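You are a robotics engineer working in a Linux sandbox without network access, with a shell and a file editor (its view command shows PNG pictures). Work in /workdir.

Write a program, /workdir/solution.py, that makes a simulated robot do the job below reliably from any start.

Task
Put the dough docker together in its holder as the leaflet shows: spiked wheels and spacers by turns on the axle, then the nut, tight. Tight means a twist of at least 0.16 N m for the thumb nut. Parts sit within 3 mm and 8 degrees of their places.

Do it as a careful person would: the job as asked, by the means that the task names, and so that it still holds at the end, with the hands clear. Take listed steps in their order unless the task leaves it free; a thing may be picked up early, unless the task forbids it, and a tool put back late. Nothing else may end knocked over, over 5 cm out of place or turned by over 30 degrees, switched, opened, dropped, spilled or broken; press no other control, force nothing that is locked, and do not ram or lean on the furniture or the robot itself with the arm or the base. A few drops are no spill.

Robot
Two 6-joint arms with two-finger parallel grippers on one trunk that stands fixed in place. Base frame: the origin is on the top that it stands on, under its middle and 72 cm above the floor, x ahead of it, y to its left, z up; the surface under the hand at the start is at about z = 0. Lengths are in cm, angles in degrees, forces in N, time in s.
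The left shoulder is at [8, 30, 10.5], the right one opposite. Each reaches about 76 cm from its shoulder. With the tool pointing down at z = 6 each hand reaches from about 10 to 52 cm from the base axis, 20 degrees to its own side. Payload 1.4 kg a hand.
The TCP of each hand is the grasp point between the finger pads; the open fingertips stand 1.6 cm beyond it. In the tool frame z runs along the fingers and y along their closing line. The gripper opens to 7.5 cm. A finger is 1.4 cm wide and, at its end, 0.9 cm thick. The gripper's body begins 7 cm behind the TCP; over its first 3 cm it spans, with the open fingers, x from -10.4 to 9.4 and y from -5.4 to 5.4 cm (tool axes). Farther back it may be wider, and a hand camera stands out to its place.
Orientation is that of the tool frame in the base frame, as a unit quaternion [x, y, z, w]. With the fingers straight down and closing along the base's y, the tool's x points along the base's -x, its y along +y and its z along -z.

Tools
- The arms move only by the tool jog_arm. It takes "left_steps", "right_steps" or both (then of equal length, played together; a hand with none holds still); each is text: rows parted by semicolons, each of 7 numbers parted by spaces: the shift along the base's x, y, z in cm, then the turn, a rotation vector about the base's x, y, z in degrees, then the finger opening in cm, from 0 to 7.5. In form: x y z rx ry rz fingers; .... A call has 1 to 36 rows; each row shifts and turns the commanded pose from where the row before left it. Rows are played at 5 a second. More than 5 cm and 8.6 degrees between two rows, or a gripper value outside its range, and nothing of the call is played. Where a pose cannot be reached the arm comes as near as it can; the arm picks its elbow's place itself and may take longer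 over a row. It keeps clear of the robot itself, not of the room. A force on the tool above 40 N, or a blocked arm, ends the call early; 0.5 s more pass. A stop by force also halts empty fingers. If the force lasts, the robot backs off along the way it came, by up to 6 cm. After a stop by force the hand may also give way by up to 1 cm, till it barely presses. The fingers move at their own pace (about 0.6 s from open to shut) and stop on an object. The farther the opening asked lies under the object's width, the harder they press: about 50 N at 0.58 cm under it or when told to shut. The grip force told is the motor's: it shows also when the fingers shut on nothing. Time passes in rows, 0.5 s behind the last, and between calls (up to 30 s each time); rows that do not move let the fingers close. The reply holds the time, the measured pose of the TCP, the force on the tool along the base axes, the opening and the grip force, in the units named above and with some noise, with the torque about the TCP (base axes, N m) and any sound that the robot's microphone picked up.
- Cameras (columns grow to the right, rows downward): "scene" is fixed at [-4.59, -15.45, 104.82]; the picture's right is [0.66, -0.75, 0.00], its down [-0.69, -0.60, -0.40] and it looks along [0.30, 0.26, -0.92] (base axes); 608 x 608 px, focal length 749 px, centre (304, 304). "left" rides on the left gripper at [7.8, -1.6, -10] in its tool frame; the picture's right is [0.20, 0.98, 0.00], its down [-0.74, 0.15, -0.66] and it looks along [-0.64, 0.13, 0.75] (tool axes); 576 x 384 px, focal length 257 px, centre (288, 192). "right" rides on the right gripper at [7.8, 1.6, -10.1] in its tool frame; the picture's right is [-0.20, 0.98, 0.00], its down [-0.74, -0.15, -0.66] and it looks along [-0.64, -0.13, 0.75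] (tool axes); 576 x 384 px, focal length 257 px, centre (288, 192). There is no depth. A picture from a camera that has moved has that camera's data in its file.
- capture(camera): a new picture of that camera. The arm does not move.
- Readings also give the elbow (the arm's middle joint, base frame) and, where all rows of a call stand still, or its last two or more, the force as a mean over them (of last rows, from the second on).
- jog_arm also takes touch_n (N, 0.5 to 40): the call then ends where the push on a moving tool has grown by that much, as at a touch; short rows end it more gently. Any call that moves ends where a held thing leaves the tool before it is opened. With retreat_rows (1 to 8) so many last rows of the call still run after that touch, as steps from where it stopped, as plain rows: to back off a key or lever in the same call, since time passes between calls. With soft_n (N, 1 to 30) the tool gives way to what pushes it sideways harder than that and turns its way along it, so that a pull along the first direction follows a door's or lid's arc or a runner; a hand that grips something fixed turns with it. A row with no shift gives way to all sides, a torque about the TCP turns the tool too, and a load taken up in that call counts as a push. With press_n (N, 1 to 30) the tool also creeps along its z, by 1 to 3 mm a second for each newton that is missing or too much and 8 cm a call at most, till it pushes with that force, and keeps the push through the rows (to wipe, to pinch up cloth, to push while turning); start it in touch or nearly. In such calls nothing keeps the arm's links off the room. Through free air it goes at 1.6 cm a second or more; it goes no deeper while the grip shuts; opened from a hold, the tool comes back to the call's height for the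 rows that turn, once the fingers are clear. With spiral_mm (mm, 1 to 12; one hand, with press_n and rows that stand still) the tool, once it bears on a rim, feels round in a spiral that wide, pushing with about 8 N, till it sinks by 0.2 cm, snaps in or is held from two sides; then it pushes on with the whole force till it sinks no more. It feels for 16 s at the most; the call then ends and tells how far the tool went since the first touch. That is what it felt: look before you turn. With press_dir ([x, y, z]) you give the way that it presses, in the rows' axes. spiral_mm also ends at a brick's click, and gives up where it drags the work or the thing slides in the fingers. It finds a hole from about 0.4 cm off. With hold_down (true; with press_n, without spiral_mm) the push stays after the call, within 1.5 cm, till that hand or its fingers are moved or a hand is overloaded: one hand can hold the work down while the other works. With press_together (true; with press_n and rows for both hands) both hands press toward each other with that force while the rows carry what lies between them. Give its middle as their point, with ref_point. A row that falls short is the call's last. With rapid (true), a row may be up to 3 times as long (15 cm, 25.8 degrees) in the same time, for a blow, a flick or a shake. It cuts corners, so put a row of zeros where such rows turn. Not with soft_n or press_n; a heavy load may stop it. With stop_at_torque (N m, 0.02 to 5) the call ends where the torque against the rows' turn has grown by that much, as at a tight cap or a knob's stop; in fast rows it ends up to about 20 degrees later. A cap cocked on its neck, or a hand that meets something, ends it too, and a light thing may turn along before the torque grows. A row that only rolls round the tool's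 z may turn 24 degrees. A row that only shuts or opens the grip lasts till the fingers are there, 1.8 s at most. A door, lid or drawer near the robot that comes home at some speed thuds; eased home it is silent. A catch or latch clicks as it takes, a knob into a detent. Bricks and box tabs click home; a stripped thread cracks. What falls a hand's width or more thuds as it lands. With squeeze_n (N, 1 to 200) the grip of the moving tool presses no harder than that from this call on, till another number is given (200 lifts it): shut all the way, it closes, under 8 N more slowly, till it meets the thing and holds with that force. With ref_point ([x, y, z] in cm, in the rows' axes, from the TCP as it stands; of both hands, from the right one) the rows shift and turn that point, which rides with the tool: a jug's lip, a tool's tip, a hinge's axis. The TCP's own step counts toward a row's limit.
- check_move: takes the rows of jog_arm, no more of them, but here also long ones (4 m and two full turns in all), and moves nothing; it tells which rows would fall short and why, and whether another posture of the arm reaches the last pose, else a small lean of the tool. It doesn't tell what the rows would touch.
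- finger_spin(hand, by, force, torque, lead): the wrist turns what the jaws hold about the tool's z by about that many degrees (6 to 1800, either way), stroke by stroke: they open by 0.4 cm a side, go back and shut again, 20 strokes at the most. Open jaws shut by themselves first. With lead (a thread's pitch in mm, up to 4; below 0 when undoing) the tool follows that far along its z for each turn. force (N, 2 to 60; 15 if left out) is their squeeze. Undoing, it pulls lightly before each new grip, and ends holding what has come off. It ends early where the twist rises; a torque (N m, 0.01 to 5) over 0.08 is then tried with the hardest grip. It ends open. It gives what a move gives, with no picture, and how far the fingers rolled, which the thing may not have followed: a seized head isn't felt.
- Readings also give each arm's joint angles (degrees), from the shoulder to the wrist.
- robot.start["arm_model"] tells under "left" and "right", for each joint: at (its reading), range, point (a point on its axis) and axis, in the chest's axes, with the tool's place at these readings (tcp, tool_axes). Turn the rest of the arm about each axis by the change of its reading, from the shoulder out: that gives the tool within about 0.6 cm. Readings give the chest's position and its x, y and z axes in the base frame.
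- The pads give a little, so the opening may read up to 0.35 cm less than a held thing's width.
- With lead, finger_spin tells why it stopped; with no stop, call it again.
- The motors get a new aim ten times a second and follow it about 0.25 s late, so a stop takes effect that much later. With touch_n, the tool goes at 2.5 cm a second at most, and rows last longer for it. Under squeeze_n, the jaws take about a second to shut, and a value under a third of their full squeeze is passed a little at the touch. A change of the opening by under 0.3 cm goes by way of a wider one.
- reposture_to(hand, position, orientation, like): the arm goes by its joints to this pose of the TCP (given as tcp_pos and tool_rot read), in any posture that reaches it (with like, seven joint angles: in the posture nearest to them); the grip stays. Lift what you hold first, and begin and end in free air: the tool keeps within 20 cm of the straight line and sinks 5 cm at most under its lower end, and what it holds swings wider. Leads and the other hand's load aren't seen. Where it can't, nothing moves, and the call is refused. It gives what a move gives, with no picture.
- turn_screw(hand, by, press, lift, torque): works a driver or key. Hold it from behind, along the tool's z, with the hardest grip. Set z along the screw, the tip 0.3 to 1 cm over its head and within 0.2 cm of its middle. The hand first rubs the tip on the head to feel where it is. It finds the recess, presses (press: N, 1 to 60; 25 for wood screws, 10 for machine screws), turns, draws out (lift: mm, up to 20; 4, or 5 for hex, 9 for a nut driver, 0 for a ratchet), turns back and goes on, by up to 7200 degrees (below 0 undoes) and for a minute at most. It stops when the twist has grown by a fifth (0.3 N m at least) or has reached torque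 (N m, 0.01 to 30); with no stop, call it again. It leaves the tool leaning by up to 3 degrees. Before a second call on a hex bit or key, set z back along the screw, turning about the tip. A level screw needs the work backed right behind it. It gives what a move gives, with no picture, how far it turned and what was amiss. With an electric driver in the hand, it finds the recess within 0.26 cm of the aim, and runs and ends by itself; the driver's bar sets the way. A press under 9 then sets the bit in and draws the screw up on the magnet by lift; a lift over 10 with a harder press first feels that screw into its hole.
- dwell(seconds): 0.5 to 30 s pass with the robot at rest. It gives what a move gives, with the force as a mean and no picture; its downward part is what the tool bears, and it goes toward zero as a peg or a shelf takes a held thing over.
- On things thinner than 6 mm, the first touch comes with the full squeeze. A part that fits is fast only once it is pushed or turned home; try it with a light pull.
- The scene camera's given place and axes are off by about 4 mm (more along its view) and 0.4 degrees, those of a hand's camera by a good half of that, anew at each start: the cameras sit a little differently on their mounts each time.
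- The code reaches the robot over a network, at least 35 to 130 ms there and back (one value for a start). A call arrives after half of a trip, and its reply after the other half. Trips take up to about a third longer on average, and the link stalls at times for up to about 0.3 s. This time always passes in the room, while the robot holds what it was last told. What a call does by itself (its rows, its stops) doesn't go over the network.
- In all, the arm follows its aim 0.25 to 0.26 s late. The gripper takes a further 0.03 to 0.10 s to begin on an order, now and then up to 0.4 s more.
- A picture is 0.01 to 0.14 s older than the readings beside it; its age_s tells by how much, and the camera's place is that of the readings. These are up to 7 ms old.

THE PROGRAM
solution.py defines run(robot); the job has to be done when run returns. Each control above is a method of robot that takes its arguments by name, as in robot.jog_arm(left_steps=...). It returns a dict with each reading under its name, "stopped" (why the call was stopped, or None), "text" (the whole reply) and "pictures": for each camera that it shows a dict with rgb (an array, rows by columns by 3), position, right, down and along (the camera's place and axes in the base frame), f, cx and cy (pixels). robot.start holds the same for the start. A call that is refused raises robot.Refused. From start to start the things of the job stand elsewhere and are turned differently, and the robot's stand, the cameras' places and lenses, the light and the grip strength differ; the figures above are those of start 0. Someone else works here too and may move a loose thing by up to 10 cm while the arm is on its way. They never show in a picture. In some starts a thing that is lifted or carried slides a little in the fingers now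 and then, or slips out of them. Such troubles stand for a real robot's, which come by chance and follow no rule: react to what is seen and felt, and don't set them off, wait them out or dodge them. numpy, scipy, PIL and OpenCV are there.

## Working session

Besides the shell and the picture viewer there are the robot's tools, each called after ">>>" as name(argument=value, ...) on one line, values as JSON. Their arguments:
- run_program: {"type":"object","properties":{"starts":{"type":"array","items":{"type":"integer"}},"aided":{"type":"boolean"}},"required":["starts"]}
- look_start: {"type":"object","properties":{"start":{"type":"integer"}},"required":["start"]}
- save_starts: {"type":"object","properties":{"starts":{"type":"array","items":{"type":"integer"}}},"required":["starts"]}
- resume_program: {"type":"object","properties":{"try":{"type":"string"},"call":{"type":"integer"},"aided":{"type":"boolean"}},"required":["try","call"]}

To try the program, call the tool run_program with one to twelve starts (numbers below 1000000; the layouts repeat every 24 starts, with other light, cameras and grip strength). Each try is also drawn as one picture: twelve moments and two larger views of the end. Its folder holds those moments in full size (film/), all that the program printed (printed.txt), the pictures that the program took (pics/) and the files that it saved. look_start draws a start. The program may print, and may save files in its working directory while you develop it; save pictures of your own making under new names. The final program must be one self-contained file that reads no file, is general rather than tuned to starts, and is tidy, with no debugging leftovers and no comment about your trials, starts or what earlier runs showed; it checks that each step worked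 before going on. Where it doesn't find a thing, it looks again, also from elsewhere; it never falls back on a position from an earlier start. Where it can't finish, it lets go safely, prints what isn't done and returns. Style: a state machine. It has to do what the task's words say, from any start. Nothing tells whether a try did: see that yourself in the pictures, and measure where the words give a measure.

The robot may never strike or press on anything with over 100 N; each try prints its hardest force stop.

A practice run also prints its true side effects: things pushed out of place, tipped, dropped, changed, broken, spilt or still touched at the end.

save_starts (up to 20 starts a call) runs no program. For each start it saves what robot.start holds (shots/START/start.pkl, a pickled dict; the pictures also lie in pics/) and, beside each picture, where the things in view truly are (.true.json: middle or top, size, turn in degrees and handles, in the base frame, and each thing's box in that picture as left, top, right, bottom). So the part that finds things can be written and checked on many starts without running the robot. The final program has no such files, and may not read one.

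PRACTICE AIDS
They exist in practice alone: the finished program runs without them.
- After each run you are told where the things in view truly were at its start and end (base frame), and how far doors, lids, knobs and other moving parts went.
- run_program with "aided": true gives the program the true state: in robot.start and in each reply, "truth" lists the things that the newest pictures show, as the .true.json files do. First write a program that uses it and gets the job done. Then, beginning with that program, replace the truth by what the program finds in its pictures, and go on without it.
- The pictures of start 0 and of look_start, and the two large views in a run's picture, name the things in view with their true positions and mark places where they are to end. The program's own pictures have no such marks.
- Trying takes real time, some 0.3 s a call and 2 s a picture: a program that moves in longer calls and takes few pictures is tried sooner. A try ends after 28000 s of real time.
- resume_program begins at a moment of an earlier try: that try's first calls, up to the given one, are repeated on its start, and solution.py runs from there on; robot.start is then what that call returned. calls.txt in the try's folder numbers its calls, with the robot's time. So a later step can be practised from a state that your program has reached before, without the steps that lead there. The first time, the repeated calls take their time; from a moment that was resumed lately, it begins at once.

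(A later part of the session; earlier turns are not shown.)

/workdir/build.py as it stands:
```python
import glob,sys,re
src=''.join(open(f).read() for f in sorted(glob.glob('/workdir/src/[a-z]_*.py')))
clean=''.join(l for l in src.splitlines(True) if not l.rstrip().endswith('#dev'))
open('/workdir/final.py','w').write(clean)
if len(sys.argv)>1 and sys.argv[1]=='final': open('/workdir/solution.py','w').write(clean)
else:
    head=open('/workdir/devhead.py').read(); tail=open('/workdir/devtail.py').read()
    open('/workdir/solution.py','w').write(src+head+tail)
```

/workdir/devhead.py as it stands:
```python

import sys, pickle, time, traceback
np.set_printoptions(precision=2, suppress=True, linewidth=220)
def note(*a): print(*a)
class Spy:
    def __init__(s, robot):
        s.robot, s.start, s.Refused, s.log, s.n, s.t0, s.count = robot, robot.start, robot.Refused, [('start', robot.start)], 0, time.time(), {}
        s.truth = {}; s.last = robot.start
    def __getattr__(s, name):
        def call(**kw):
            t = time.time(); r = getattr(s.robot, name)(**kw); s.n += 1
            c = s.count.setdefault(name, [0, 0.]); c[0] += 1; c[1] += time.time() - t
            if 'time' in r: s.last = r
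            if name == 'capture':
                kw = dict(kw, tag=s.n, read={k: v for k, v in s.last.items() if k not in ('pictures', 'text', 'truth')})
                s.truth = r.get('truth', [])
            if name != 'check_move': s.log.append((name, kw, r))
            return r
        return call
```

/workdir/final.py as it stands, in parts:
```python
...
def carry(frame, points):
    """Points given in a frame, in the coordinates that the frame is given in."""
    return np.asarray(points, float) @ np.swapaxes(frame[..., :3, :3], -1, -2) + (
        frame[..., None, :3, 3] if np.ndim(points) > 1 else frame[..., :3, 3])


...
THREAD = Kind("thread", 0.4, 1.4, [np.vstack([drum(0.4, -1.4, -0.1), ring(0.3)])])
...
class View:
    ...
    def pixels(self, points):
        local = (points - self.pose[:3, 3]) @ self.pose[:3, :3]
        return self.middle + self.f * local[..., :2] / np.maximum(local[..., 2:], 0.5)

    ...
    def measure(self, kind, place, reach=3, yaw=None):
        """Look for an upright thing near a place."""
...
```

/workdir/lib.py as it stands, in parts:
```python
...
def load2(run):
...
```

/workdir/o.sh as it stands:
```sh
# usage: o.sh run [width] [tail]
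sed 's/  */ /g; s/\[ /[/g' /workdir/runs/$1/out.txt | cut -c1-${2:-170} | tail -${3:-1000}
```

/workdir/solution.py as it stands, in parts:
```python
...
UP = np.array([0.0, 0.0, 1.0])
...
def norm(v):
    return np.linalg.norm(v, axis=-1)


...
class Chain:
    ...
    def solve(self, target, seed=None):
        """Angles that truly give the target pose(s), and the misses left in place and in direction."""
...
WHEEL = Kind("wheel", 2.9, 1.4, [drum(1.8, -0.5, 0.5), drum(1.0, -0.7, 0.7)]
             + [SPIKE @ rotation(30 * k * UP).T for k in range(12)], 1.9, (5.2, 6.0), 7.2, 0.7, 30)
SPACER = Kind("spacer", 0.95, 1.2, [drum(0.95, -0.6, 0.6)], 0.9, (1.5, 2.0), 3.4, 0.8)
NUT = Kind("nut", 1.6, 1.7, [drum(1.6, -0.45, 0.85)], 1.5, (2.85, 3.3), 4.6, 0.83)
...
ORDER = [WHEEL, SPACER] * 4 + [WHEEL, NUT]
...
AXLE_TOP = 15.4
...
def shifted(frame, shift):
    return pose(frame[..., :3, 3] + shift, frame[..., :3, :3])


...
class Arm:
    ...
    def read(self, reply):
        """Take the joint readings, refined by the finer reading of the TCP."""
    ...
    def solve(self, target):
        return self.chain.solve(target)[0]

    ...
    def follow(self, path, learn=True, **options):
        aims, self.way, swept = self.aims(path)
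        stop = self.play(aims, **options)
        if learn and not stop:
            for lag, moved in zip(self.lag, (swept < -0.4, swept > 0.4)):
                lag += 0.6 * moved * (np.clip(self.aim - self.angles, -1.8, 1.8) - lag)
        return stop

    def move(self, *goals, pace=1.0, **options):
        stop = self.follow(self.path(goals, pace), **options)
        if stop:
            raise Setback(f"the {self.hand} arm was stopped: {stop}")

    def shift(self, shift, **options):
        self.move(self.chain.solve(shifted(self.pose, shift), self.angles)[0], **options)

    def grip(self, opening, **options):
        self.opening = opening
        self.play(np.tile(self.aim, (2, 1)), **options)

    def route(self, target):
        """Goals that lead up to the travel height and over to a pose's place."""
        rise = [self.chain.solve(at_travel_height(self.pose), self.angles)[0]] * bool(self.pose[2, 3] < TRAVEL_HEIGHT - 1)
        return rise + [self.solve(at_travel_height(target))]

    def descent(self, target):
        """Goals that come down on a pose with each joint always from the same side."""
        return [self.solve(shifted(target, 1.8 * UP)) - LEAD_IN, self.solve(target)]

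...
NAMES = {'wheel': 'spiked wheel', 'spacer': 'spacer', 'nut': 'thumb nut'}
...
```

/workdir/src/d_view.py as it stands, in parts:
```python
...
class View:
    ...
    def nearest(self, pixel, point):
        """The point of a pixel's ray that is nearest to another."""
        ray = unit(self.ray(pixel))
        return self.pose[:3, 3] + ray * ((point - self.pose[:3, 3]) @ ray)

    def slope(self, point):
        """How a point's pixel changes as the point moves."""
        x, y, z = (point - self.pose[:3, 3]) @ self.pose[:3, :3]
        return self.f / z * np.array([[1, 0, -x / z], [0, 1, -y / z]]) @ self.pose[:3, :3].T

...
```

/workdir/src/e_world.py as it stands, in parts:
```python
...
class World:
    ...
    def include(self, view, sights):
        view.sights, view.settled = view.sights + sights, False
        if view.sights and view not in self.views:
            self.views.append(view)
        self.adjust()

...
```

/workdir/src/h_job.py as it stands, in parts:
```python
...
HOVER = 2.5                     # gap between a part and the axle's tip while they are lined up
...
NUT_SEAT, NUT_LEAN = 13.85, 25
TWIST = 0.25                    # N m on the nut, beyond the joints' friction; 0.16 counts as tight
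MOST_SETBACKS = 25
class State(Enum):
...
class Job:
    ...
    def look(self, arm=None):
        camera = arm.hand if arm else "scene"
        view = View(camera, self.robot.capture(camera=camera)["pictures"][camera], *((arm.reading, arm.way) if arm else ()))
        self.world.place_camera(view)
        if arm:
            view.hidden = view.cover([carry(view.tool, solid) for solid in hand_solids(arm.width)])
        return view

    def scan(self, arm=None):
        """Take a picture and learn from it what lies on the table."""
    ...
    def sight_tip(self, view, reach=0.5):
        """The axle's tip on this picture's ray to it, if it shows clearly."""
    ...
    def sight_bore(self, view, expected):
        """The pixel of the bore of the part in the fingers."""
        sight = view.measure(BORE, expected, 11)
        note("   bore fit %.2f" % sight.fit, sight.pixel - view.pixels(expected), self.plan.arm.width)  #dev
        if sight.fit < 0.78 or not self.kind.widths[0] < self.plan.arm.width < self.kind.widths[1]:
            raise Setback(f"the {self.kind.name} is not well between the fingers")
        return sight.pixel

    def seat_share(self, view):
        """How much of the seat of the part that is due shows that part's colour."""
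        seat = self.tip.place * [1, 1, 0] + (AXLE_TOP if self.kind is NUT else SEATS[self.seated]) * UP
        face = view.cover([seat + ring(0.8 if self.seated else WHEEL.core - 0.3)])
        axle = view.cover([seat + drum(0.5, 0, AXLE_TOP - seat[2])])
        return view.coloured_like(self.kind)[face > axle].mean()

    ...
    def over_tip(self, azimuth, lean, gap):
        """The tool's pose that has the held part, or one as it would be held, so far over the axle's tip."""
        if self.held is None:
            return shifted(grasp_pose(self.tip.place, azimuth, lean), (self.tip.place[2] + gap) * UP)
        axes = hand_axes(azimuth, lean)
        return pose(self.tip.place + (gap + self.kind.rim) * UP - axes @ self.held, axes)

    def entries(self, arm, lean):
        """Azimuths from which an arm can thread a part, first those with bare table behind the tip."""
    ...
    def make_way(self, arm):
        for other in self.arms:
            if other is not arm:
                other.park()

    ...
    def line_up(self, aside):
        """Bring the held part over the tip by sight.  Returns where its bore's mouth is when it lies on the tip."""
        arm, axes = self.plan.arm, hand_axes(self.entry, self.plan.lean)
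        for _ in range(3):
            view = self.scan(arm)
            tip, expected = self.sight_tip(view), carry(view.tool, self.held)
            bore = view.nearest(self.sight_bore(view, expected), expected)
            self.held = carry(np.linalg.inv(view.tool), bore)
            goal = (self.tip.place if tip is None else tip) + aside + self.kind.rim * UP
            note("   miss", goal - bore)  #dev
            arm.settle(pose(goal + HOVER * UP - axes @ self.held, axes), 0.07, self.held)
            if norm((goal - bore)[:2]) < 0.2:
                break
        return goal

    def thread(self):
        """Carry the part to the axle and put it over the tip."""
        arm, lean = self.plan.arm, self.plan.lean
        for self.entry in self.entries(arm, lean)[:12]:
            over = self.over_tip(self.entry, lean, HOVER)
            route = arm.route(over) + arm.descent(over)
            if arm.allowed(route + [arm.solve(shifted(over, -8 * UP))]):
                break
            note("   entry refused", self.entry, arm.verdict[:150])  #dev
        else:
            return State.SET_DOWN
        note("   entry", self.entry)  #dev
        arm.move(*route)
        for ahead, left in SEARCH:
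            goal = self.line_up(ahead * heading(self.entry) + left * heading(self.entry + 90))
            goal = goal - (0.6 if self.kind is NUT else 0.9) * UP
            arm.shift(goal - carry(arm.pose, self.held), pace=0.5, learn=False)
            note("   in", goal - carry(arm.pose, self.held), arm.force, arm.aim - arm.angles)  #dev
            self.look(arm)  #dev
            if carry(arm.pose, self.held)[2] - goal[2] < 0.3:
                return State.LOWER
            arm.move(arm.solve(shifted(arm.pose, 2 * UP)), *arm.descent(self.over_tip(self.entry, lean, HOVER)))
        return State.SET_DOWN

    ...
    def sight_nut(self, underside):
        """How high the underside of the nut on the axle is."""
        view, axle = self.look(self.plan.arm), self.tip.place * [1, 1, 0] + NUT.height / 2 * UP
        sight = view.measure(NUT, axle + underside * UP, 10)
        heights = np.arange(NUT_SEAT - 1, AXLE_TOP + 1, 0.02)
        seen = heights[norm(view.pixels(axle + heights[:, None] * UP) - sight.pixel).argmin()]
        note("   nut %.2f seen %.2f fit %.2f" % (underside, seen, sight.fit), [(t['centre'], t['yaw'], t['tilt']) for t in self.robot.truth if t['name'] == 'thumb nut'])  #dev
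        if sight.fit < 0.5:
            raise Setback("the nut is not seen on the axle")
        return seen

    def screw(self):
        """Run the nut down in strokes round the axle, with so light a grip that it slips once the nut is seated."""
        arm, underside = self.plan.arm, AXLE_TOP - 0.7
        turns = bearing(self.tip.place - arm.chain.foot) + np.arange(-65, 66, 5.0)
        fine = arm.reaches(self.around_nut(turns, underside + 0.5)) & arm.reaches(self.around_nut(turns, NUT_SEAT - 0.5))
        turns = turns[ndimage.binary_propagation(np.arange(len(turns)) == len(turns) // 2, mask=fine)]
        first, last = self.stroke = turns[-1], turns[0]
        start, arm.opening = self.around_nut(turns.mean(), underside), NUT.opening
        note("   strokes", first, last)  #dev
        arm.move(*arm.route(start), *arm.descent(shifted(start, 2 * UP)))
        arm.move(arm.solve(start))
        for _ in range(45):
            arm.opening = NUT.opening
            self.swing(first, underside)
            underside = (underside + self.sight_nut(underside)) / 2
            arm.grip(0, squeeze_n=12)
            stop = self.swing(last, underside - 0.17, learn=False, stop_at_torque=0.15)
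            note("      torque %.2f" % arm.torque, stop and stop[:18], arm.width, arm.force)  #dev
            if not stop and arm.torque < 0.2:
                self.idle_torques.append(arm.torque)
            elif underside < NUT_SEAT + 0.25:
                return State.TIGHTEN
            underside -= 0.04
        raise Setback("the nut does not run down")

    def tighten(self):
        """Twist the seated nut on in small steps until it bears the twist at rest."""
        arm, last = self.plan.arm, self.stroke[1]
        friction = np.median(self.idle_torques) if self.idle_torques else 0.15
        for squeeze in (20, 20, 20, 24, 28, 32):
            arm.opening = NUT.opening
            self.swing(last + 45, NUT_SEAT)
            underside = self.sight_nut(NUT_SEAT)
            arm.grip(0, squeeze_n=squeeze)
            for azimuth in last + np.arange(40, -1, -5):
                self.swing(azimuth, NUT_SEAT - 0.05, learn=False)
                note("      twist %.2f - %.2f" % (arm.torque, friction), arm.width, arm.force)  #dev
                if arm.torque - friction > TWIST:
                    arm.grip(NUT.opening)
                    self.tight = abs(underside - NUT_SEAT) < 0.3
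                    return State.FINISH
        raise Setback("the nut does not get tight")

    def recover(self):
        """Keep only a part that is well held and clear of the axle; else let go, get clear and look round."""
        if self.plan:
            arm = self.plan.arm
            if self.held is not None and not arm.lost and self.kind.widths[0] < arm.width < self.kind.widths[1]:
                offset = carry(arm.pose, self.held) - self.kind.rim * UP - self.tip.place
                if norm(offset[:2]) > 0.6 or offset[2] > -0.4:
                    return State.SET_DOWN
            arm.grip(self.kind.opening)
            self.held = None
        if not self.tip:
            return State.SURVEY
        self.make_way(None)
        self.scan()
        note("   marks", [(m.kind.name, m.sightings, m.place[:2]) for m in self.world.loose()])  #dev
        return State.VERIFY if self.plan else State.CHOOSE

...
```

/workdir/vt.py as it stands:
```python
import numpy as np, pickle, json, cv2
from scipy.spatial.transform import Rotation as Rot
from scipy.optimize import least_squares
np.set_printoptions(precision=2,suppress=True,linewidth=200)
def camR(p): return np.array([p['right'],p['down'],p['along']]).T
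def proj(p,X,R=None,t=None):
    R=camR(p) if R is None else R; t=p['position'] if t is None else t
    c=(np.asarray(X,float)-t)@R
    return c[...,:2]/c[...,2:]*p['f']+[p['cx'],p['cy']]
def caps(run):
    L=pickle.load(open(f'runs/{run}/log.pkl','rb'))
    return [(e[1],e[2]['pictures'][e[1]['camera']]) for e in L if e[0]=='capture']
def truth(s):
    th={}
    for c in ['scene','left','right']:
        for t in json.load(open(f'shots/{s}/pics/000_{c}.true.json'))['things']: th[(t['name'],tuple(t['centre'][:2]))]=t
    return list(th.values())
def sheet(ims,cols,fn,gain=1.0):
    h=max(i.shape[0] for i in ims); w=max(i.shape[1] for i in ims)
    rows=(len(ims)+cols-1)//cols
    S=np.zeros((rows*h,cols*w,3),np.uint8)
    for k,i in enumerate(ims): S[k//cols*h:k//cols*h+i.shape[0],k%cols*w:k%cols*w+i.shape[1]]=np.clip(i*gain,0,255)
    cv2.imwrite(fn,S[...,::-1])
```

View /workdir/v/a.png

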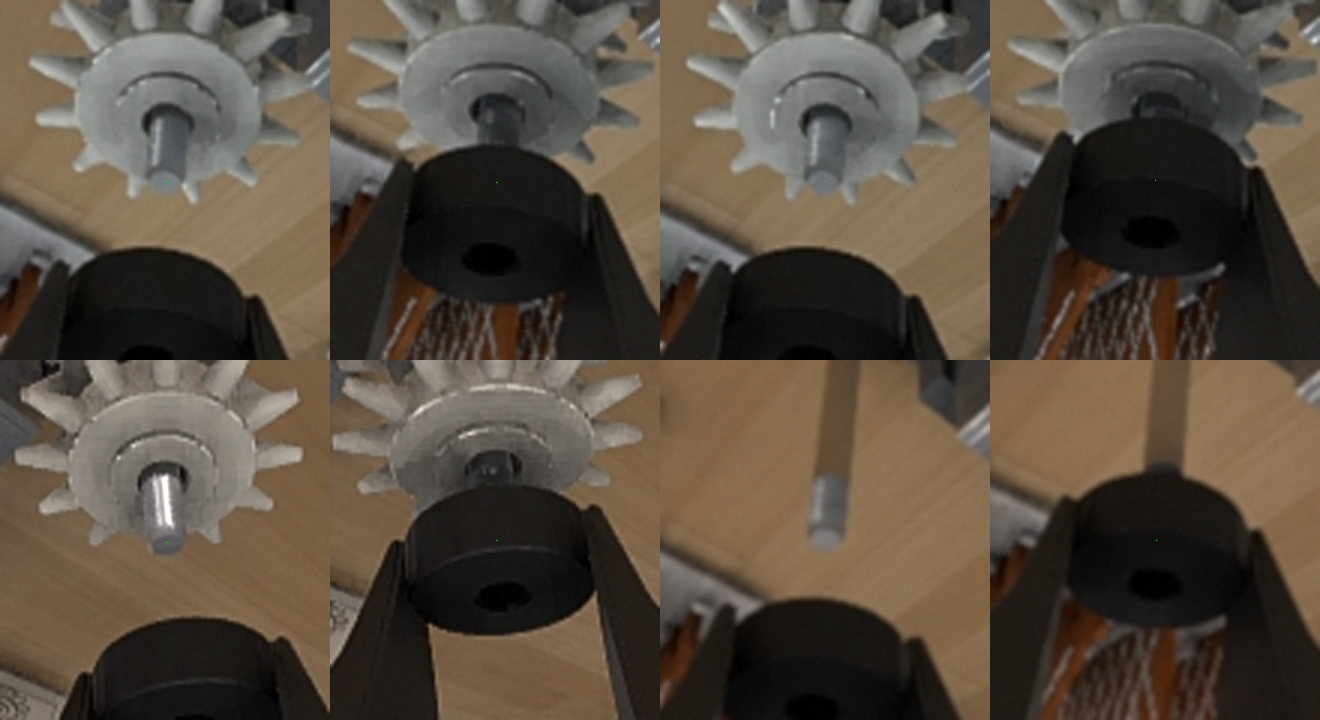

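```bash
cd /workdir; cat > t9.py <<'E'
from lib import *
import vt
for r in ('020_start10','020_start4','020_start7','020_start3'):
    V=load2(r); out={}
    for n,v in V.items():
        if v.camera=='scene' or v.k['held'] is None: continue
        tip=v.k['tip']; b=carry(v.tool,v.k['held'])-tip
        if b[2]<2.8: continue
        w=v.warmth.copy(); row=[]
        for k in (0,0.5,0.8):
            v.warmth=w+k*v.bright; s=v.measure(THREAD,tip,9); row.append('%.2f %s'%(s.fit,np.round(s.pixel-v.pixels(tip),1)))
        out.setdefault(v.k['seated'],[]).append(' | '.join(row))
    for k in out:
        if k in (0,6,7,8,9): print(r,k,out[k][-1])
    del V
E
python t9.py
```

```text
020_start10 0 0.91 [-0.4 -0.7] | 0.92 [-0.4 -0.8] | 0.92 [-0.4 -1. ]
020_start10 6 0.91 [-0.5 -0.5] | 0.92 [-0.3 -0.6] | 0.92 [-0.2 -0.6]
020_start10 7 0.92 [0.9 0. ] | 0.85 [ 0.9 -1. ] | 0.75 [ 1.1 -1.1]
020_start10 8 0.87 [-0.2  0.2] | 0.87 [-0.1  0. ] | 0.86 [-0.1  0. ]
020_start10 9 0.50 [-0.8 -0.4] | 0.62 [-1.4 -4.2] | 0.63 [-1.3 -4.9]
020_start4 0 0.88 [-0.2 -0.9] | 0.91 [-0.2 -0.9] | 0.92 [-0.2 -0.9]
020_start4 6 0.91 [-0.3 -0.1] | 0.92 [-0.5 -0.3] | 0.92 [-0.5 -0.6]
020_start4 7 0.92 [0.3 0.3] | 0.85 [ 0.3 -0.4] | 0.81 [ 0.5 -0.9]
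020_start4 8 0.90 [ 0.7 -0.2] | 0.73 [ 0.5 -1.2] | 0.69 [ 0.5 -1.4]
020_start4 9 0.71 [0.1 0.6] | 0.52 [ 9.4 -5.7] | 0.55 [ 9.2 -5.8]
020_start7 0 0.90 [-0.4 -0.6] | 0.92 [-0.2 -0.6] | 0.92 [-0.2 -0.7]
020_start7 6 0.90 [-0.6  0.4] | 0.87 [-0.6 -0.4] | 0.84 [-0.6 -1.1]
020_start7 7 0.91 [0.4 0.1] | 0.84 [ 0.4 -0.8] | 0.73 [ 0.4 -1.2]
020_start7 8 0.90 [1.  0.5] | 0.89 [0.8 0.2] | 0.88 [0.8 0. ]
020_start7 9 0.72 [-0.5 -0.2] | 0.47 [ 8.1 -7.2] | 0.53 [ 7.8 -7.5]
020_start3 0 0.91 [-0.9 -0.1] | 0.92 [-0.9 -0.2] | 0.92 [-0.9 -0.3]
020_start3 6 0.84 [ 0.2 -0.4] | 0.86 [ 0.4 -0.5] | 0.87 [ 0.5 -0.5]
020_start3 8 0.82 [ 0.3 -0.5] | 0.86 [ 0.2 -0.6] | 0.86 [ 0.1 -0.6]
```

```bash
cd /workdir; python - <<'E'
p='src/d_view.py'; s=open(p).read()
s=s.replace('''    def slope(self, point):''','''    def plumb(self, pixel, point):
        """The point straight over or under another that comes nearest to a pixel."""
        rise = self.slope(point)[:, 2]
        return point + UP * ((pixel - self.pixels(point)) @ rise) / (rise @ rise)

    def slope(self, point):''')
open(p,'w').write(s)
p='src/e_world.py'; s=open(p).read()
s=s.replace('''            self.views.append(view)
''','''            self.views = self.views[-119:] + [view]
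''')
open(p,'w').write(s)
p='src/h_job.py'; s=open(p).read()
s=s.replace('''    def seat_share(self, view):''','''    def sight_held(self, view):
        """Where the held part's bore is now; a clear shift is taken for a slide up or down in the fingers."""
        bore = carry(view.tool, self.held)
        pixel = self.sight_bore(view, bore)
        if norm(pixel - view.pixels(bore)) > 2.5:
            bore = view.plumb(pixel, bore)
        bore = view.nearest(pixel, bore)
        self.held = carry(np.linalg.inv(view.tool), bore)
        return bore

    def seat_share(self, view):''')
s=s.replace('''            tip, expected = self.sight_tip(view), carry(view.tool, self.held)
            bore = view.nearest(self.sight_bore(view, expected), expected)
            self.held = carry(np.linalg.inv(view.tool), bore)
''','''            tip, bore = self.sight_tip(view), self.sight_held(view)
''')
a=s.index("            goal = goal - (0.6 if"); b=s.index("            arm.move(arm.solve(shifted(arm.pose, 2 * UP))")
s=s[:a]+'''            arm.shift(goal - 0.8 * UP - carry(arm.pose, self.held), pace=0.5, learn=False)
            sunk = (goal - self.sight_held(self.look(arm)))[2]
            note("   sunk %.2f" % sunk, goal - carry(arm.pose, self.held), arm.force, arm.aim - arm.angles)  #dev
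            if sunk > (0.22 if self.kind is NUT else 0.5):     # the nut soon meets the thread, and is then fast on it
                return State.LOWER
'''+s[b:]
s=s.replace("if norm(offset[:2]) > 0.6 or offset[2] > -0.4:","if norm(offset[:2]) > 0.6 or offset[2] > (0.3 if self.kind is NUT else -0.4):")
s=s.replace('''        view, axle = self.look(self.plan.arm), self.tip.place * [1, 1, 0] + NUT.height / 2 * UP
        sight = view.measure(NUT, axle + underside * UP, 10)
        heights = np.arange(NUT_SEAT - 1, AXLE_TOP + 1, 0.02)
        seen = heights[norm(view.pixels(axle + heights[:, None] * UP) - sight.pixel).argmin()]
''','''        view, middle = self.look(self.plan.arm), self.tip.place * [1, 1, 0] + (underside + NUT.height / 2) * UP
        sight = view.measure(NUT, middle, 10)
        seen = view.plumb(sight.pixel, middle)[2] - NUT.height / 2
''')
s=s.replace("elif underside < NUT_SEAT + 0.25:","elif underside < NUT_SEAT + 0.45:")
s=s.replace("abs(underside - NUT_SEAT) < 0.3","abs(underside - NUT_SEAT) < 0.45")
s=s.replace("TWIST = 0.25 ","TWIST = 0.28 ")
s=s.replace("for squeeze in (20, 20, 20, 24, 28, 32):","for squeeze in (24, 24, 24, 28, 32, 36):")
open(p,'w').write(s)
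s=open('devhead.py').read()
s=s.replace("            t = time.time(); r =","            if time.time() - s.t0 > LIMIT: raise TimeoutError\n            t = time.time(); r =").replace("class Spy:","LIMIT = 3600\nclass Spy:")
open('devhead.py','w').write(s)
E
cat > exp_drop.py <<'E'

LIMIT = 1500
rng = np.random.default_rng(int(time.time() * 1000) % 100000)
_thread = Job.thread
DROPS = [WHEEL, SPACER, WHEEL, NUT]; count = [0]
def kind(self): return ORDER[self.seated] if self.seated < 2 else DROPS[count[0] % 4]
Job.kind = property(kind)
def thread(self):
    if self.seated < 2: return _thread(self)
    arm, lean = self.plan.arm, self.plan.lean
    self.entry = self.entries(arm, lean)[0]; over = self.over_tip(self.entry, lean, HOVER)
    path = arm.path(arm.route(over) + arm.descent(over)); u = rng.random()
    n = len(path) if u < .45 else rng.integers(4, len(path) - 4)
    arm.follow(path[:n]); at = carry(arm.pose, self.held)
    arm.grip(self.kind.opening); self.held = None; name = NAMES[self.kind.name]
    before = getattr(self, 'before', {})
    self.make_way(None); self.scan()
    now = {tuple(t['centre']): t for t in self.robot.truth if t['name'] in NAMES.values()}
    print('DROP', self.robot.n, name, 'hover' if n == len(path) else 'row %d' % n, at, [(t['name'], t['centre'], t['tilt']) for c, t in now.items() if c not in before])
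    self.before = now; count[0] += 1
    return State.CHOOSE
Job.thread = thread
_choose = Job.choose
def choose(self):
    if self.seated >= 2 and not hasattr(self, 'before'):
        self.make_way(None); self.scan(); self.before = {tuple(t['centre']): t for t in self.robot.truth if t['name'] in NAMES.values()}
    tip = self.tip
    for _ in range(4):
        try: return _choose(self)
        except Setback: self.tip = tip; count[0] += 1
    return State.FINISH
Job.choose = choose
def recover(self):
    self.plan.arm.grip(self.kind.opening); self.held = None; self.make_way(None); self.scan(); count[0] += 1
    return State.CHOOSE
Job.recover = recover
E
python build.py; cat exp_drop.py >> solution.py; python -c "import solution"
```

```text
(no output)
```

>>> run_program(starts=[1,6,9,11], aided=true)

```text
start 1: the program ran to its end; ended at 848 s after 366 calls; force stops 0; side effects: docker wheel1 is still touched; picture: runs/022_start1/film.png
truly, at the start (base frame, cm): spiked wheel middle [8.6, 8.4, 0.7], turned 52.0 degrees; spacer middle [17.4, 6.1, 0.6], turned 22.0 degrees; spiked wheel middle [28.8, 38.7, 0.7], turned -46.0 degrees; spacer middle [12.6, -8.9, 0.6], turned -123.0 degrees; spiked wheel middle [32.5, 17.5, 0.7], turned -76.0 degrees; spacer middle [35.3, -3.6, 0.6], turned 121.0 degrees; spiked wheel middle [21.8, 17.1, 0.7], turned 110.0 degrees; spacer middle [41.6, -9.0, 0.6], turned -88.0 degrees; spiked wheel middle [42.1, 18.2, 0.7], turned 170.0 degrees; thumb nut middle [41.0, -3.5, 0.9], turned -79.0 degrees; window gable middle [38.5, -20.0, 5.7], turned -90.0 degrees; roof panel middle [43.0, -20.0, 4.9], turned -90.0 degrees; door gable middle [34.0, -20.0, 5.7], turned -90.0 degrees; roof panel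 middle [47.5, -20.0, 4.9], turned -90.0 degrees; large panel holder middle [36.3, -20.0, 1.0], turned -90.0 degrees; gingerbread wall middle [29.5, -20.0, 3.3], turned -90.0 degrees
truly, at the end (base frame, cm): spiked wheel middle [27.9, 7.1, 10.3], turned 73.0 degrees; spacer middle [28.0, 7.0, 4.0], turned 7.0 degrees; spiked wheel middle [32.7, 30.2, 20.3], turned -70.0 degrees; spiked wheel middle [27.9, 7.0, 2.7], turned -149.0 degrees; spiked wheel middle [27.9, 7.0, 7.7], turned 55.0 degrees; spiked wheel middle [48.5, -9.2, 0.8], turned 6.0 degrees; thumb nut middle [32.6, 13.8, 0.9], turned -81.0 degrees; iced cake board middle [33.0, -45.0, 0.9], turned -90.0 degrees; docker frame middle [36.6, 7.0, 8.3], turned 0.0 degrees; gingerbread chimney middle [29.0, -65.5, 2.0], turned -90.0 degrees; door gable middle [34.0, -20.0, 5.7], turned -90.0 degrees; gingerbread wall middle [29.5, -20.0, 3.3], turned -90.0 degrees; gingerbread wall middle [25.0, -20.0, 3.3], turned -90.0 degrees; gingerbread fence middle [36.5, -66.0, 2.5], turned -90.0 degrees; window gable middle [38.5, -20.0, 5.7], turned -90.0 degrees; gingerbread man middle [41.7, -66.0, 3.7], turned -90.0 degrees
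seated 2 tight False setbacks 9 real 1504 cpu 241 sim 848.4 {'jog_arm': (204, 868), 'capture': (115, 186), 'check_move': (47, 170)}

start 6: the program ran to its end; ended at 831 s after 353 calls; force stops 0; side effects: none; picture: runs/022_start6/film.png
truly, at the start (base frame, cm): spiked wheel middle [13.3, 12.1, 0.7], turned 9.0 degrees; spacer middle [31.3, -13.3, 0.6], turned 136.0 degrees; spiked wheel middle [17.4, 21.0, 0.7], turned 168.0 degrees; spacer middle [7.8, -7.2, 0.6], turned 162.0 degrees; spiked wheel middle [23.2, 11.1, 0.7], turned -98.0 degrees; spacer middle [38.2, -7.7, 0.6], turned 156.0 degrees; spiked wheel middle [28.9, 22.9, 0.7], turned -70.0 degrees; spacer middle [21.8, -12.5, 0.6], turned 78.0 degrees; spiked wheel middle [38.8, 17.6, 0.7], turned 17.0 degrees; thumb nut middle [32.0, -5.8, 0.9], turned -110.0 degrees; roof panel middle [38.0, -25.0, 4.9], turned -90.0 degrees; roof panel middle [42.5, -25.0, 4.9], turned -90.0 degrees; window gable middle [33.5, -25.0, 5.7], turned -90.0 degrees; door gable middle [29.0, -25.0, 5.7], turned -90.0 degrees; large panel holder middle [31.3, -25.0, 1.0], turned -90.0 degrees; gingerbread wall middle [24.5, -25.0, 3.3], turned -90.0 degrees
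truly, at the end (base frame, cm): spiked wheel middle [22.9, 2.0, 6.5], turned -11.0 degrees; spacer middle [23.0, 2.0, 4.0], turned -148.0 degrees; spiked wheel middle [23.0, 2.0, 7.9], turned -167.0 degrees; spiked wheel middle [23.0, 2.0, 2.7], turned -90.0 degrees; spacer middle [34.6, -3.6, 0.6], turned 170.0 degrees; spiked wheel middle [22.9, 2.0, 9.3], turned -154.0 degrees; spiked wheel middle [22.9, 2.0, 11.9], turned 69.0 degrees; thumb nut middle [-6.2, -10.2, 0.9], turned -46.0 degrees; docker frame middle [31.7, 2.0, 8.3], turned 0.0 degrees; iced cake board middle [28.0, -50.0, 0.9], turned -90.0 degrees; window gable middle [33.5, -25.0, 5.7], turned -90.0 degrees; roof panel middle [38.0, -25.0, 4.9], turned -90.0 degrees; door gable middle [29.0, -25.0, 5.7], turned -90.0 degrees; roof panel middle [42.5, -25.0, 4.9], turned -90.0 degrees; large panel holder middle [31.3, -25.0, 1.0], turned -90.0 degrees; gingerbread wall middle [24.5, -25.0, 3.3], turned -90.0 degrees
seated 2 tight False setbacks 6 real 1504 cpu 273 sim 831.0 {'jog_arm': (185, 795), 'capture': (110, 178), 'check_move': (58, 217)}

start 9: the program ran to its end; ended at 843 s after 378 calls; force stops 0; side effects: none; picture: runs/022_start9/film.png
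truly, at the start (base frame, cm): spiked wheel middle [21.8, 21.0, 0.7], turned 75.0 degrees; spacer middle [21.9, 13.8, 0.6], turned 176.0 degrees; spiked wheel middle [22.0, 35.8, 0.7], turned -120.0 degrees; spacer middle [22.6, -2.5, 0.6], turned -110.0 degrees; spiked wheel middle [30.3, 21.8, 0.7], turned -80.0 degrees; spacer middle [33.6, -0.1, 0.6], turned -108.0 degrees; spiked wheel middle [40.1, 28.1, 0.7], turned 178.0 degrees; spacer middle [40.1, -1.3, 0.6], turned -81.0 degrees; spiked wheel middle [43.0, 19.6, 0.7], turned -13.0 degrees; thumb nut middle [37.5, -5.7, 0.9], turned 97.0 degrees; window gable middle [38.5, -20.0, 5.7], turned -90.0 degrees; roof panel middle [43.0, -20.0, 4.9], turned -90.0 degrees; door gable middle [34.0, -20.0, 5.7], turned -90.0 degrees; roof panel middle [47.5, -20.0, 4.9], turned -90.0 degrees; large panel holder middle [36.3, -20.0, 1.0], turned -90.0 degrees; gingerbread wall middle [29.5, -20.0, 3.3], turned -90.0 degrees
truly, at the end (base frame, cm): spiked wheel middle [27.9, 7.0, 5.3], turned 33.0 degrees; spacer middle [27.9, 6.9, 7.8], turned -163.0 degrees; spiked wheel middle [22.0, 35.8, 0.7], turned -120.0 degrees; spacer middle [11.9, -6.1, 0.6], turned -62.0 degrees; spiked wheel middle [28.0, 7.1, 2.7], turned -150.0 degrees; spacer middle [28.0, 7.1, 4.0], turned -53.0 degrees; spiked wheel middle [40.1, 28.1, 0.7], turned 178.0 degrees; spacer middle [28.0, 7.0, 6.6], turned -42.0 degrees; spiked wheel middle [26.2, 66.4, 0.7], turned 75.0 degrees; thumb nut middle [17.4, -1.5, 1.6], turned -144.0 degrees; iced cake board middle [33.0, -45.0, 0.9], turned -90.0 degrees; gingerbread chimney middle [29.0, -65.5, 2.0], turned -90.0 degrees; door gable middle [34.0, -20.0, 5.7], turned -90.0 degrees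; gingerbread wall middle [29.5, -20.0, 3.3], turned -90.0 degrees; gingerbread wall middle [25.0, -20.0, 3.3], turned -90.0 degrees; gingerbread fence middle [36.5, -66.0, 2.5], turned -90.0 degrees
seated 2 tight False setbacks 0 real 1505 cpu 243 sim 831.0 {'jog_arm': (217, 879), 'capture': (117, 184), 'check_move': (44, 162)}

start 11: the program ran to its end; ended at 835 s after 395 calls; force stops 0; side effects: none; picture: runs/022_start11/film.png
truly, at the start (base frame, cm): spiked wheel middle [15.3, 6.4, 0.7], turned -169.0 degrees; spacer middle [14.0, -2.9, 0.6], turned 35.0 degrees; spiked wheel middle [17.1, 16.0, 0.7], turned -112.0 degrees; spacer middle [26.3, -3.8, 0.6], turned -97.0 degrees; spiked wheel middle [28.0, 17.1, 0.7], turned -86.0 degrees; spacer middle [34.3, -1.9, 0.6], turned 106.0 degrees; spiked wheel middle [38.3, 31.9, 0.7], turned 95.0 degrees; spacer middle [31.7, -8.0, 0.6], turned 179.0 degrees; spiked wheel middle [45.2, 18.9, 0.7], turned -16.0 degrees; thumb nut middle [37.9, -7.3, 0.9], turned -112.0 degrees; window gable middle [38.5, -20.0, 5.7], turned -90.0 degrees; roof panel middle [43.0, -20.0, 4.9], turned -90.0 degrees; door gable middle [34.0, -20.0, 5.7], turned -90.0 degrees; roof panel middle [47.5, -20.0, 4.9], turned -90.0 degrees; large panel holder middle [36.3, -20.0, 1.0], turned -90.0 degrees; gingerbread wall middle [29.5, -20.0, 3.3], turned -90.0 degrees
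truly, at the end (base frame, cm): spiked wheel middle [27.9, 7.0, 7.7], turned -48.0 degrees; spacer middle [25.9, -11.4, 0.9], turned 179.0 degrees; spiked wheel middle [28.0, 16.2, 0.7], turned 163.0 degrees; spacer middle [27.9, 7.0, 5.2], turned -38.0 degrees; spiked wheel middle [27.9, 7.0, 2.7], turned -48.0 degrees; spacer middle [28.0, 7.0, 4.0], turned 174.0 degrees; spacer middle [27.9, 7.0, 6.4], turned 177.0 degrees; spiked wheel middle [28.0, 7.1, 10.8], turned 36.0 degrees; thumb nut middle [28.0, 7.0, 9.2], turned 35.0 degrees; docker frame middle [36.7, 7.0, 8.3], turned 0.0 degrees; iced cake board middle [33.0, -45.0, 0.9], turned -90.0 degrees; gingerbread chimney middle [29.0, -65.5, 2.0], turned -90.0 degrees; door gable middle [34.0, -20.0, 5.7], turned -90.0 degrees; gingerbread wall middle [29.5, -20.0, 3.3], turned -90.0 degrees; gingerbread wall middle [25.0, -20.0, 3.3], turned -90.0 degrees; gingerbread fence middle [36.5, -66.0, 2.5], turned -90.0 degrees
seated 2 tight False setbacks 4 real 1501 cpu 242 sim 835.2 {'jog_arm': (214, 863), 'capture': (114, 165), 'check_move': (67, 189)}
```

```bash
cd /workdir; for s in 1 6 9 11; do echo "--- $s"; sh o.sh 022_start$s 190 | grep "^DROP\|^grasp:\|^thread:\|^set_down:\|^choose:\|^STOP\|^Trace\|Error\|SET_DOWN" | sed "s/spiked //g; s/thumb //g"; done
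```

```text
--- 1
thread: the spacer is not well between the fingers
thread: the spacer is not well between the fingers
== SET_DOWN 1
DROP 176 wheel hover [28.06 6.86 18.61] [('spacer', [27.9, 7.1, 6.4], 0), ('wheel', [27.9, 7.0, 7.7], 0)]
DROP 189 nut hover [27.96 7.1 18.82] [('spacer', [27.9, 7.0, 6.4], 0), ('nut', [26.4, 14.9, 0.9], 0)]
DROP 201 wheel hover [28.23 6.78 18.46] [('spacer', [27.9, 7.0, 5.2], 0), ('wheel', [28.0, 7.0, 7.7], 0), ('wheel', [40.0, -4.0, 0.7], 0)]
DROP 214 spacer row 9 [20.65 -4.32 20.64] [('spacer', [27.9, 7.0, 6.4], 0), ('spacer', [20.6, -4.3, 0.6], 0)]
grasp: the wheel is not well between the fingers
DROP 239 nut row 11 [27.63 11.49 21.41] [('wheel', [27.9, 7.0, 7.7], 0), ('wheel', [40.0, -3.9, 0.7], 0), ('nut', [28.6, 18.8, 0.9], 180)]
DROP 251 wheel row 18 [20.32 5.66 20.87] [('wheel', [20.4, 5.9, 0.7], 0)]
DROP 263 spacer hover [28.16 7.13 17.78] [('spacer', [27.9, 7.0, 6.4], 0), ('spacer', [27.9, 7.0, 5.2], 0), ('spacer', [27.9, 7.0, 9.0], 0)]
DROP 277 wheel hover [28.11 6.83 19.12] [('wheel', [28.0, 7.1, 10.3], 0), ('wheel', [28.0, 7.0, 2.7], 0)]
DROP 290 nut hover [28.21 6.94 18.98] [('wheel', [27.9, 7.1, 10.3], 0), ('wheel', [27.9, 7.0, 2.7], 0), ('nut', [35.7, 24.1, 0.9], 180)]
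grasp: the wheel is not where it was
DROP 309 wheel row 7 [40.36 -4.13 18.67] [('wheel', [48.5, -9.2, 0.8], 176)]
DROP 322 nut row 15 [32.8 13.66 21.19] [('nut', [32.6, 13.8, 0.9], 180)]
grasp: the wheel is not where it was
grasp: the wheel is not where it was
grasp: the wheel is not where it was
grasp: the fingers do not get down beside the wheel
grasp: the wheel is not where it was
Traceback (most recent call last):
TimeoutError
--- 6
grasp: the spacer is not where it was
DROP 116 spacer hover [22.87 2.19 18.35] [('wheel', [23.0, 2.0, 2.7], 0), ('spacer', [23.0, 2.1, 5.2], 0)]
DROP 129 wheel hover [22.75 2.03 18.82] [('wheel', [22.9, 2.1, 6.5], 0)]
DROP 142 nut row 20 [22.79 1.97 21.5 ] [('nut', [-6.5, -10.9, 0.9], 0)]
DROP 155 wheel hover [22.88 1.94 19.03] [('wheel', [23.3, 1.9, 15.5], 36)]
DROP 180 spacer row 21 [17.4 0.34 21.21] [('spacer', [19.2, -4.7, 0.6], 0)]
DROP 192 wheel hover [22.87 1.81 18.62] [('wheel', [23.0, 2.0, 7.9], 0), ('wheel', [22.6, 1.8, 15.5], 41)]
STOP right ["right hand out of reach, approached as far as the arm can: row 10 (row 10: the arm would meet the robot's body; short by 0.5 cm and 1.0 degrees)"]
DROP 208 nut hover [-6.69 -9.86 21.26] [('nut', [-6.2, -10.2, 0.9], 0)]
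DROP 222 wheel row 17 [29.52 5.97 20.47] [('wheel', [26.1, 25.9, 0.7], 180)]
DROP 234 spacer row 4 [18.93 -4.2 10.15] [('wheel', [22.9, 2.0, 6.5], 0), ('spacer', [23.0, 2.0, 4.0], 0), ('spacer', [19.1, -4.4, 0.6], 0), ('wheel', [22.9, 2.0, 9.3], 0), ('s
DROP 247 wheel row 9 [26.16 25.73 20.73] [('wheel', [26.4, 25.8, 0.7], 180)]
DROP 259 wheel row 7 [25.97 25.81 18.3 ] [('wheel', [26.2, 25.8, 0.7], 180)]
DROP 271 spacer hover [22.99 2.19 18.22] [('spacer', [23.0, 1.9, 10.6], 0)]
DROP 283 wheel hover [22.83 1.91 18.67] [('spacer', [23.0, 2.0, 10.6], 0), ('wheel', [22.9, 2.0, 11.9], 180)]
DROP 299 spacer row 5 [38.12 -7.55 12.45] [('spacer', [38.4, -7.4, 0.6], 0)]
DROP 311 spacer row 12 [34.29 -3.75 20.26] [('spacer', [34.6, -3.6, 0.6], 0)]
grasp: the spacer is not where it was
grasp: the spacer is not where it was
grasp: the spacer is not where it was
grasp: the spacer is not where it was
grasp: the spacer is not where it was
Traceback (most recent call last):
TimeoutError
--- 9
DROP 114 wheel row 6 [22.07 21.1 15.31] [('wheel', [31.1, 18.8, 0.7], 180)]
DROP 126 spacer row 6 [21.94 14.12 15.62] [('spacer', [21.8, 14.2, 0.6], 0)]
DROP 139 wheel hover [28.29 6.85 18.42] [('wheel', [27.9, 7.0, 5.3], 180)]
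DROP 152 nut row 24 [28.97 6.6 20.9 ] [('wheel', [28.0, 7.0, 5.3], 180), ('spacer', [11.9, -6.2, 0.6], 0), ('nut', [17.9, -4.0, 0.9], 0)]
DROP 164 wheel row 4 [43.37 19.37 10.11] [('wheel', [43.2, 19.5, 0.7], 0)]
DROP 177 spacer row 6 [22.07 14.26 15.44] [('spacer', [19.6, 17.1, 0.6], 0), ('spacer', [27.9, 7.0, 4.0], 0)]
DROP 189 wheel row 19 [28.05 6.67 20.71] [('wheel', [27.9, 7.0, 5.3], 180), ('wheel', [29.9, -1.8, 0.7], 180)]
DROP 203 nut row 4 [17.65 -4.26 9.76] [('nut', [17.5, -4.5, 0.9], 0)]
DROP 216 wheel row 16 [28.03 6.61 21.21] [('wheel', [27.9, 6.9, 5.3], 180), ('wheel', [28.9, -6.4, 0.7], 180)]
DROP 229 spacer row 15 [24.28 11.57 20.81] [('spacer', [24.2, 11.7, 0.6], 0)]
DROP 241 wheel hover [28.24 7.02 19.09] [('wheel', [28.0, 7.0, 5.3], 180), ('spacer', [23.0, 11.7, 0.6], 0), ('wheel', [26.0, 14.6, 0.7], 0)]
DROP 254 nut row 15 [26.39 5.12 21.35] [('nut', [17.4, -1.5, 1.6], 90)]
DROP 270 wheel row 8 [25.95 14.5 20.11] [('wheel', [26.1, 14.5, 0.7], 0)]
DROP 282 spacer hover [28.11 7.11 18.54] [('spacer', [28.0, 7.0, 6.6], 0)]
DROP 295 wheel row 14 [26.87 12.03 20.97] [('wheel', [27.9, 7.1, 2.7], 0), ('spacer', [28.0, 7.1, 4.0], 0), ('spacer', [27.9, 7.0, 6.6], 0), ('wheel', [27.6, 13.6, 0.7],
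DROP 309 wheel row 11 [27.5 12.71 20.73] [('wheel', [27.2, 14.8, 0.7], 0)]
DROP 322 spacer hover [28.14 6.73 18.69] [('spacer', [27.9, 7.0, 7.8], 0)]
DROP 336 wheel row 18 [28.11 7.18 20.99] [('wheel', [31.9, 14.0, 0.7], 180)]
DROP 349 wheel row 10 [31.73 13.47 20.66] [('wheel', [31.7, 13.6, 0.7], 180)]
DROP 363 spacer row 9 [11.84 -6.19 20.58] [('spacer', [11.9, -6.1, 0.6], 0)]
DROP 377 wheel hover [28.05 6.98 19.32] [('wheel', [27.9, 7.0, 5.3], 180), ('spacer', [27.9, 6.9, 7.8], 0), ('wheel', [28.0, 7.1, 2.7], 0), ('spacer', [28.0, 7.1, 4.0], 
Traceback (most recent call last):
TimeoutError
--- 11
DROP 123 wheel row 13 [25.02 6.17 21.04] [('wheel', [17.7, 6.1, 0.7], 0), ('wheel', [28.0, 7.0, 2.7], 0), ('spacer', [28.0, 7.0, 4.0], 0)]
DROP 137 spacer hover [28.11 6.9 18.65] [('spacer', [28.0, 7.0, 5.2], 0)]
DROP 149 wheel row 18 [27.91 6.98 20.88] [('wheel', [16.2, 23.0, 0.7], 0)]
DROP 161 nut row 5 [38.29 -7.73 13.06] []
DROP 173 wheel row 6 [17.62 5.87 15.84] [('wheel', [17.6, 6.0, 0.7], 0)]
DROP 186 spacer hover [28.14 6.76 19. ] [('spacer', [28.0, 7.1, 5.2], 0), ('spacer', [27.9, 7.0, 6.4], 0)]
STOP right ["right hand out of reach, approached as far as the arm can: row 3 (row 3: the arm would meet the robot's body; short by 0.3 cm and 0.0 degrees)"]
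grasp: the right arm was stopped: a pose was out of reach
grasp: the fingers do not get down beside the nut
DROP 223 wheel hover [28.35 6.69 18.73] [('wheel', [28.9, -2.9, 0.7], 0), ('wheel', [28.0, 7.1, 2.7], 0), ('spacer', [28.0, 7.1, 4.0], 0), ('spacer', [28.0, 7.0, 6.4], 0
DROP 235 spacer row 14 [24.63 2.79 20.38] [('spacer', [25.9, -11.4, 0.9], 90)]
grasp: the fingers do not get down beside the wheel
DROP 258 nut hover [28.25 6.79 19.41] [('wheel', [28.6, -3.1, 0.7], 0), ('spacer', [28.0, 7.0, 5.2], 0), ('wheel', [27.9, 7.0, 2.7], 0), ('spacer', [28.0, 7.0, 4.0], 0), 
grasp: the fingers do not get down beside the wheel
DROP 280 wheel hover [28.23 6.83 19.27] [('wheel', [27.9, 7.0, 7.7], 0), ('spacer', [27.9, 7.0, 6.4], 0)]
DROP 295 nut row 18 [28.18 6.74 21.26] [('spacer', [28.0, 7.0, 6.4], 0), ('nut', [28.0, 7.0, 9.2], 180)]
DROP 307 wheel row 11 [42.75 15.16 20.79] [('wheel', [42.4, 15.5, 0.7], 0)]
== SET_DOWN 2
DROP 356 wheel row 5 [42.52 15.15 13.12] [('wheel', [31.8, 20.2, 0.7], 0), ('wheel', [42.3, 15.5, 0.7], 0)]
DROP 368 wheel row 15 [30.27 11.24 20.99] [('wheel', [28.0, 16.3, 0.7], 180), ('spacer', [27.9, 7.0, 5.2], 0), ('spacer', [27.9, 7.1, 6.4], 0), ('nut', [28.0, 7.1, 9.2], 
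DROP 381 wheel hover [28.28 6.72 18.98] [('spacer', [27.9, 7.0, 6.4], 0), ('wheel', [28.0, 7.1, 10.8], 0), ('nut', [28.0, 7.0, 9.2], 180)]
DROP 393 wheel row 7 [28.07 15.85 18.31] [('wheel', [28.0, 16.2, 0.7], 180)]
Traceback (most recent call last):
TimeoutError
```

```bash
cd /workdir; sh o.sh 022_start1 200 | grep -v "settle\|hand would\|^ marks" | awk '/== CHOOSE 1/{f=1} f' | head -96 | cut -c1-150
```

```text
== CHOOSE 1
plan [17.38 6.06 0.61] left -60.0 20 True merit 2.60 spare 1.50 seen 1
== GRASP 1
 [85 left [] ]
 located 0.91 True [0.07 -0.15]
 [87 left [] ]
 located 0.90 True [0.23 -0.31]
 down [0.11 -0.05 0.16] [-0.14 0.01 0.02] [1.1, 0.6, 3.6]
 [91 left [] ]
 bore fit 0.93 [0.76 1. ] 1.81
 held [-0.16 0.05 0.79] yaw 0.0 [0.03 0.05 0.15]
== THREAD 1
 entry -80.0
 [94 left [([28.2, 7.0, 17.9], 1)] [0.17 -0.05 3.11] ]
 tip fit 0.92 [-0.7 -0.76]
 bore fit 0.95 [-0.64 0.12] 1.81
 miss [-0.19 0.09 -2. ]
 [99 left [([28.0, 7.0, 18.4], 0)] [-0.04 -0.11 3.59] ]
 tip fit 0.92 [-0.48 -0.76]
 bore fit 0.95 [0.3 0.18] 1.81
 miss [-0.01 0.13 -2.48]
 [102 left [([27.9, 7.1, 14.9], 1)] [-0.04 0.03 0.1 ] ]
 bore fit 0.61 [3. 5.24] 1.81
thread: the spacer is not well between the fingers
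== RECOVER 1
 [105 scene [([28.0, 7.0, 4.0], 0)] ]
== CHOOSE 1
plan [35.32 -3.62 0.61] left -20.0 20 True merit 2.60 spare 1.50 seen 1
== GRASP 1
 [108 left [([28.0, 7.0, 4.0], 0)] ]
 located 0.91 True [0.34 0.1 ]
 [110 left [([28.0, 7.0, 4.0], 0)] ]
 located 0.91 True [-0.15 -0.55]
 down [0.02 0.05 -0.24] [0.03 0.11 0.03] [-0.4, 1.7, 2.2]
 down [0.08 -0.01 -0.11] [-0.02 0.07 0.05] [0.5, 0.1, 1.6]
 [116 left [([28.0, 7.0, 4.0], 0)] ]
 bore fit 0.84 [-0.18 2.06] 1.78
 held [-0.26 0.03 0.82] yaw -10.0 [0.1 -0.03 0.15]
== THREAD 1
 entry -65.0
 [119 left [([28.0, 7.0, 4.0], 0), ([27.9, 7.2, 18.3], 1)] [-0. 0.08 3.58] ]
 tip fit 0.92 [-0.12 -1.12]
 bore fit 0.94 [0.24 -0.94] 1.78
 miss [-0.02 -0.08 -2.46]
 [122 left [([28.0, 7.0, 4.0], 0), ([28.0, 7.1, 14.9], 1)] [0. 0.03 0.11] ]
 bore fit 0.67 [-2.98 5.36] 1.78
thread: the spacer is not well between the fingers
== RECOVER 1
 [125 scene [([28.0, 7.0, 4.0], 0), ([27.9, 7.0, 5.2], 0)] ]
== CHOOSE 1
plan [41.56 -9.11 0.64] right 90.0 0 False merit 0.65 spare 1.24 seen 1
== GRASP 1
 [128 right [([28.0, 7.0, 4.0], 0), ([27.9, 7.0, 5.2], 0)] ]
 located 0.90 True [-0.35 -0.46]
 [130 right [([28.0, 7.0, 4.0], 0), ([27.9, 7.0, 5.2], 0)] ]
 located 0.89 True [0.01 -0.22]
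 down [-0.04 0.03 -0.1 ] [-0.22 0.27 0.02] [0.4, 0.2, 1.7]
 [134 right [([28.0, 7.0, 4.0], 0), ([27.9, 7.0, 5.2], 0)] ]
 bore fit 0.87 [3.94 2.12] 1.83
 held [-0.17 0.17 0.45] yaw 0.0 [0.08 0.11 0.28]
== SET_DOWN 1
 [139 right [([28.0, 7.0, 4.0], 0), ([27.9, 7.0, 5.2], 0)] ]
== CHOOSE 1
plan [12.51 -8.91 0.61] left -80.0 20 True merit 2.60 spare 1.50 seen 1
== GRASP 1
 [143 left [([28.0, 7.0, 4.0], 0), ([27.9, 7.0, 5.2], 0)] ]
 located 0.90 True [0.16 0.05]
 [145 left [([28.0, 7.0, 4.0], 0), ([27.9, 7.0, 5.2], 0)] ]
 located 0.90 True [0.24 -0.34]
 down [-0.11 0.09 -0.15] [0.24 0.16 -0.36] [0.1, -2.6, 1.6]
 down [-0.05 0.09 0.16] [-0.16 0.2 -0.17] [0.1, 0.5, 1.6]
 [149 left [([28.0, 7.0, 4.0], 0), ([27.9, 7.0, 5.2], 0)] ]
 bore fit 0.94 [1.64 -1.06] 1.81
 held [-0.01 0.06 0.64] yaw -10.0 [-0.05 0.14 0.23]
== THREAD 1
 entry -65.0
 [152 left [([28.0, 7.0, 4.0], 0), ([28.2, 7.0, 18.0], 1), ([27.9, 7.0, 5.2], 0)] [0.2 -0.01 3.28] ]
 tip fit 0.91 [-0.24 -0.3 ]
 bore fit 0.94 [0.36 0.12] 1.81
 miss [-0.23 0. -2.17]
 [156 left [([28.0, 7.0, 4.0], 0), ([28.0, 7.0, 18.4], 0), ([27.9, 7.0, 5.2], 0)] [0.04 -0.01 3.61] ]
 tip fit 0.91 [0.06 -0.7 ]
 bore fit 0.93 [0.06 -0.42] 1.81
 miss [-0.05 0.02 -2.49]
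 [158 left [([28.0, 7.0, 4.0], 0), ([27.9, 7.0, 15.1], 0), ([27.9, 7.0, 5.2], 0)] [-0.02 0.05 0.29] ]
 bore fit 0.84 [-0.94 3.12] 1.81
 sunk 0.61 [0.03 -0.01 0.61] [4.1, -2.2, 2.0] [0.52 -0.79 0.48 -0.63 0.82 0.49]
== LOWER 1
 low 0.1485730206564977 [1.4, -1.5, 1.0]
== VERIFY 1
 [162 left [([28.0, 7.0, 4.0], 0), ([28.0, 7.1, 6.4], 0), ([27.9, 7.0, 5.2], 0)] ]
 share 0.98
== CHOOSE 2
 [164 scene [] ]
plan [21.78 17.05 0.69] left -10.0 20 True merit 2.60 spare 1.50 seen 1
== GRASP 2
```

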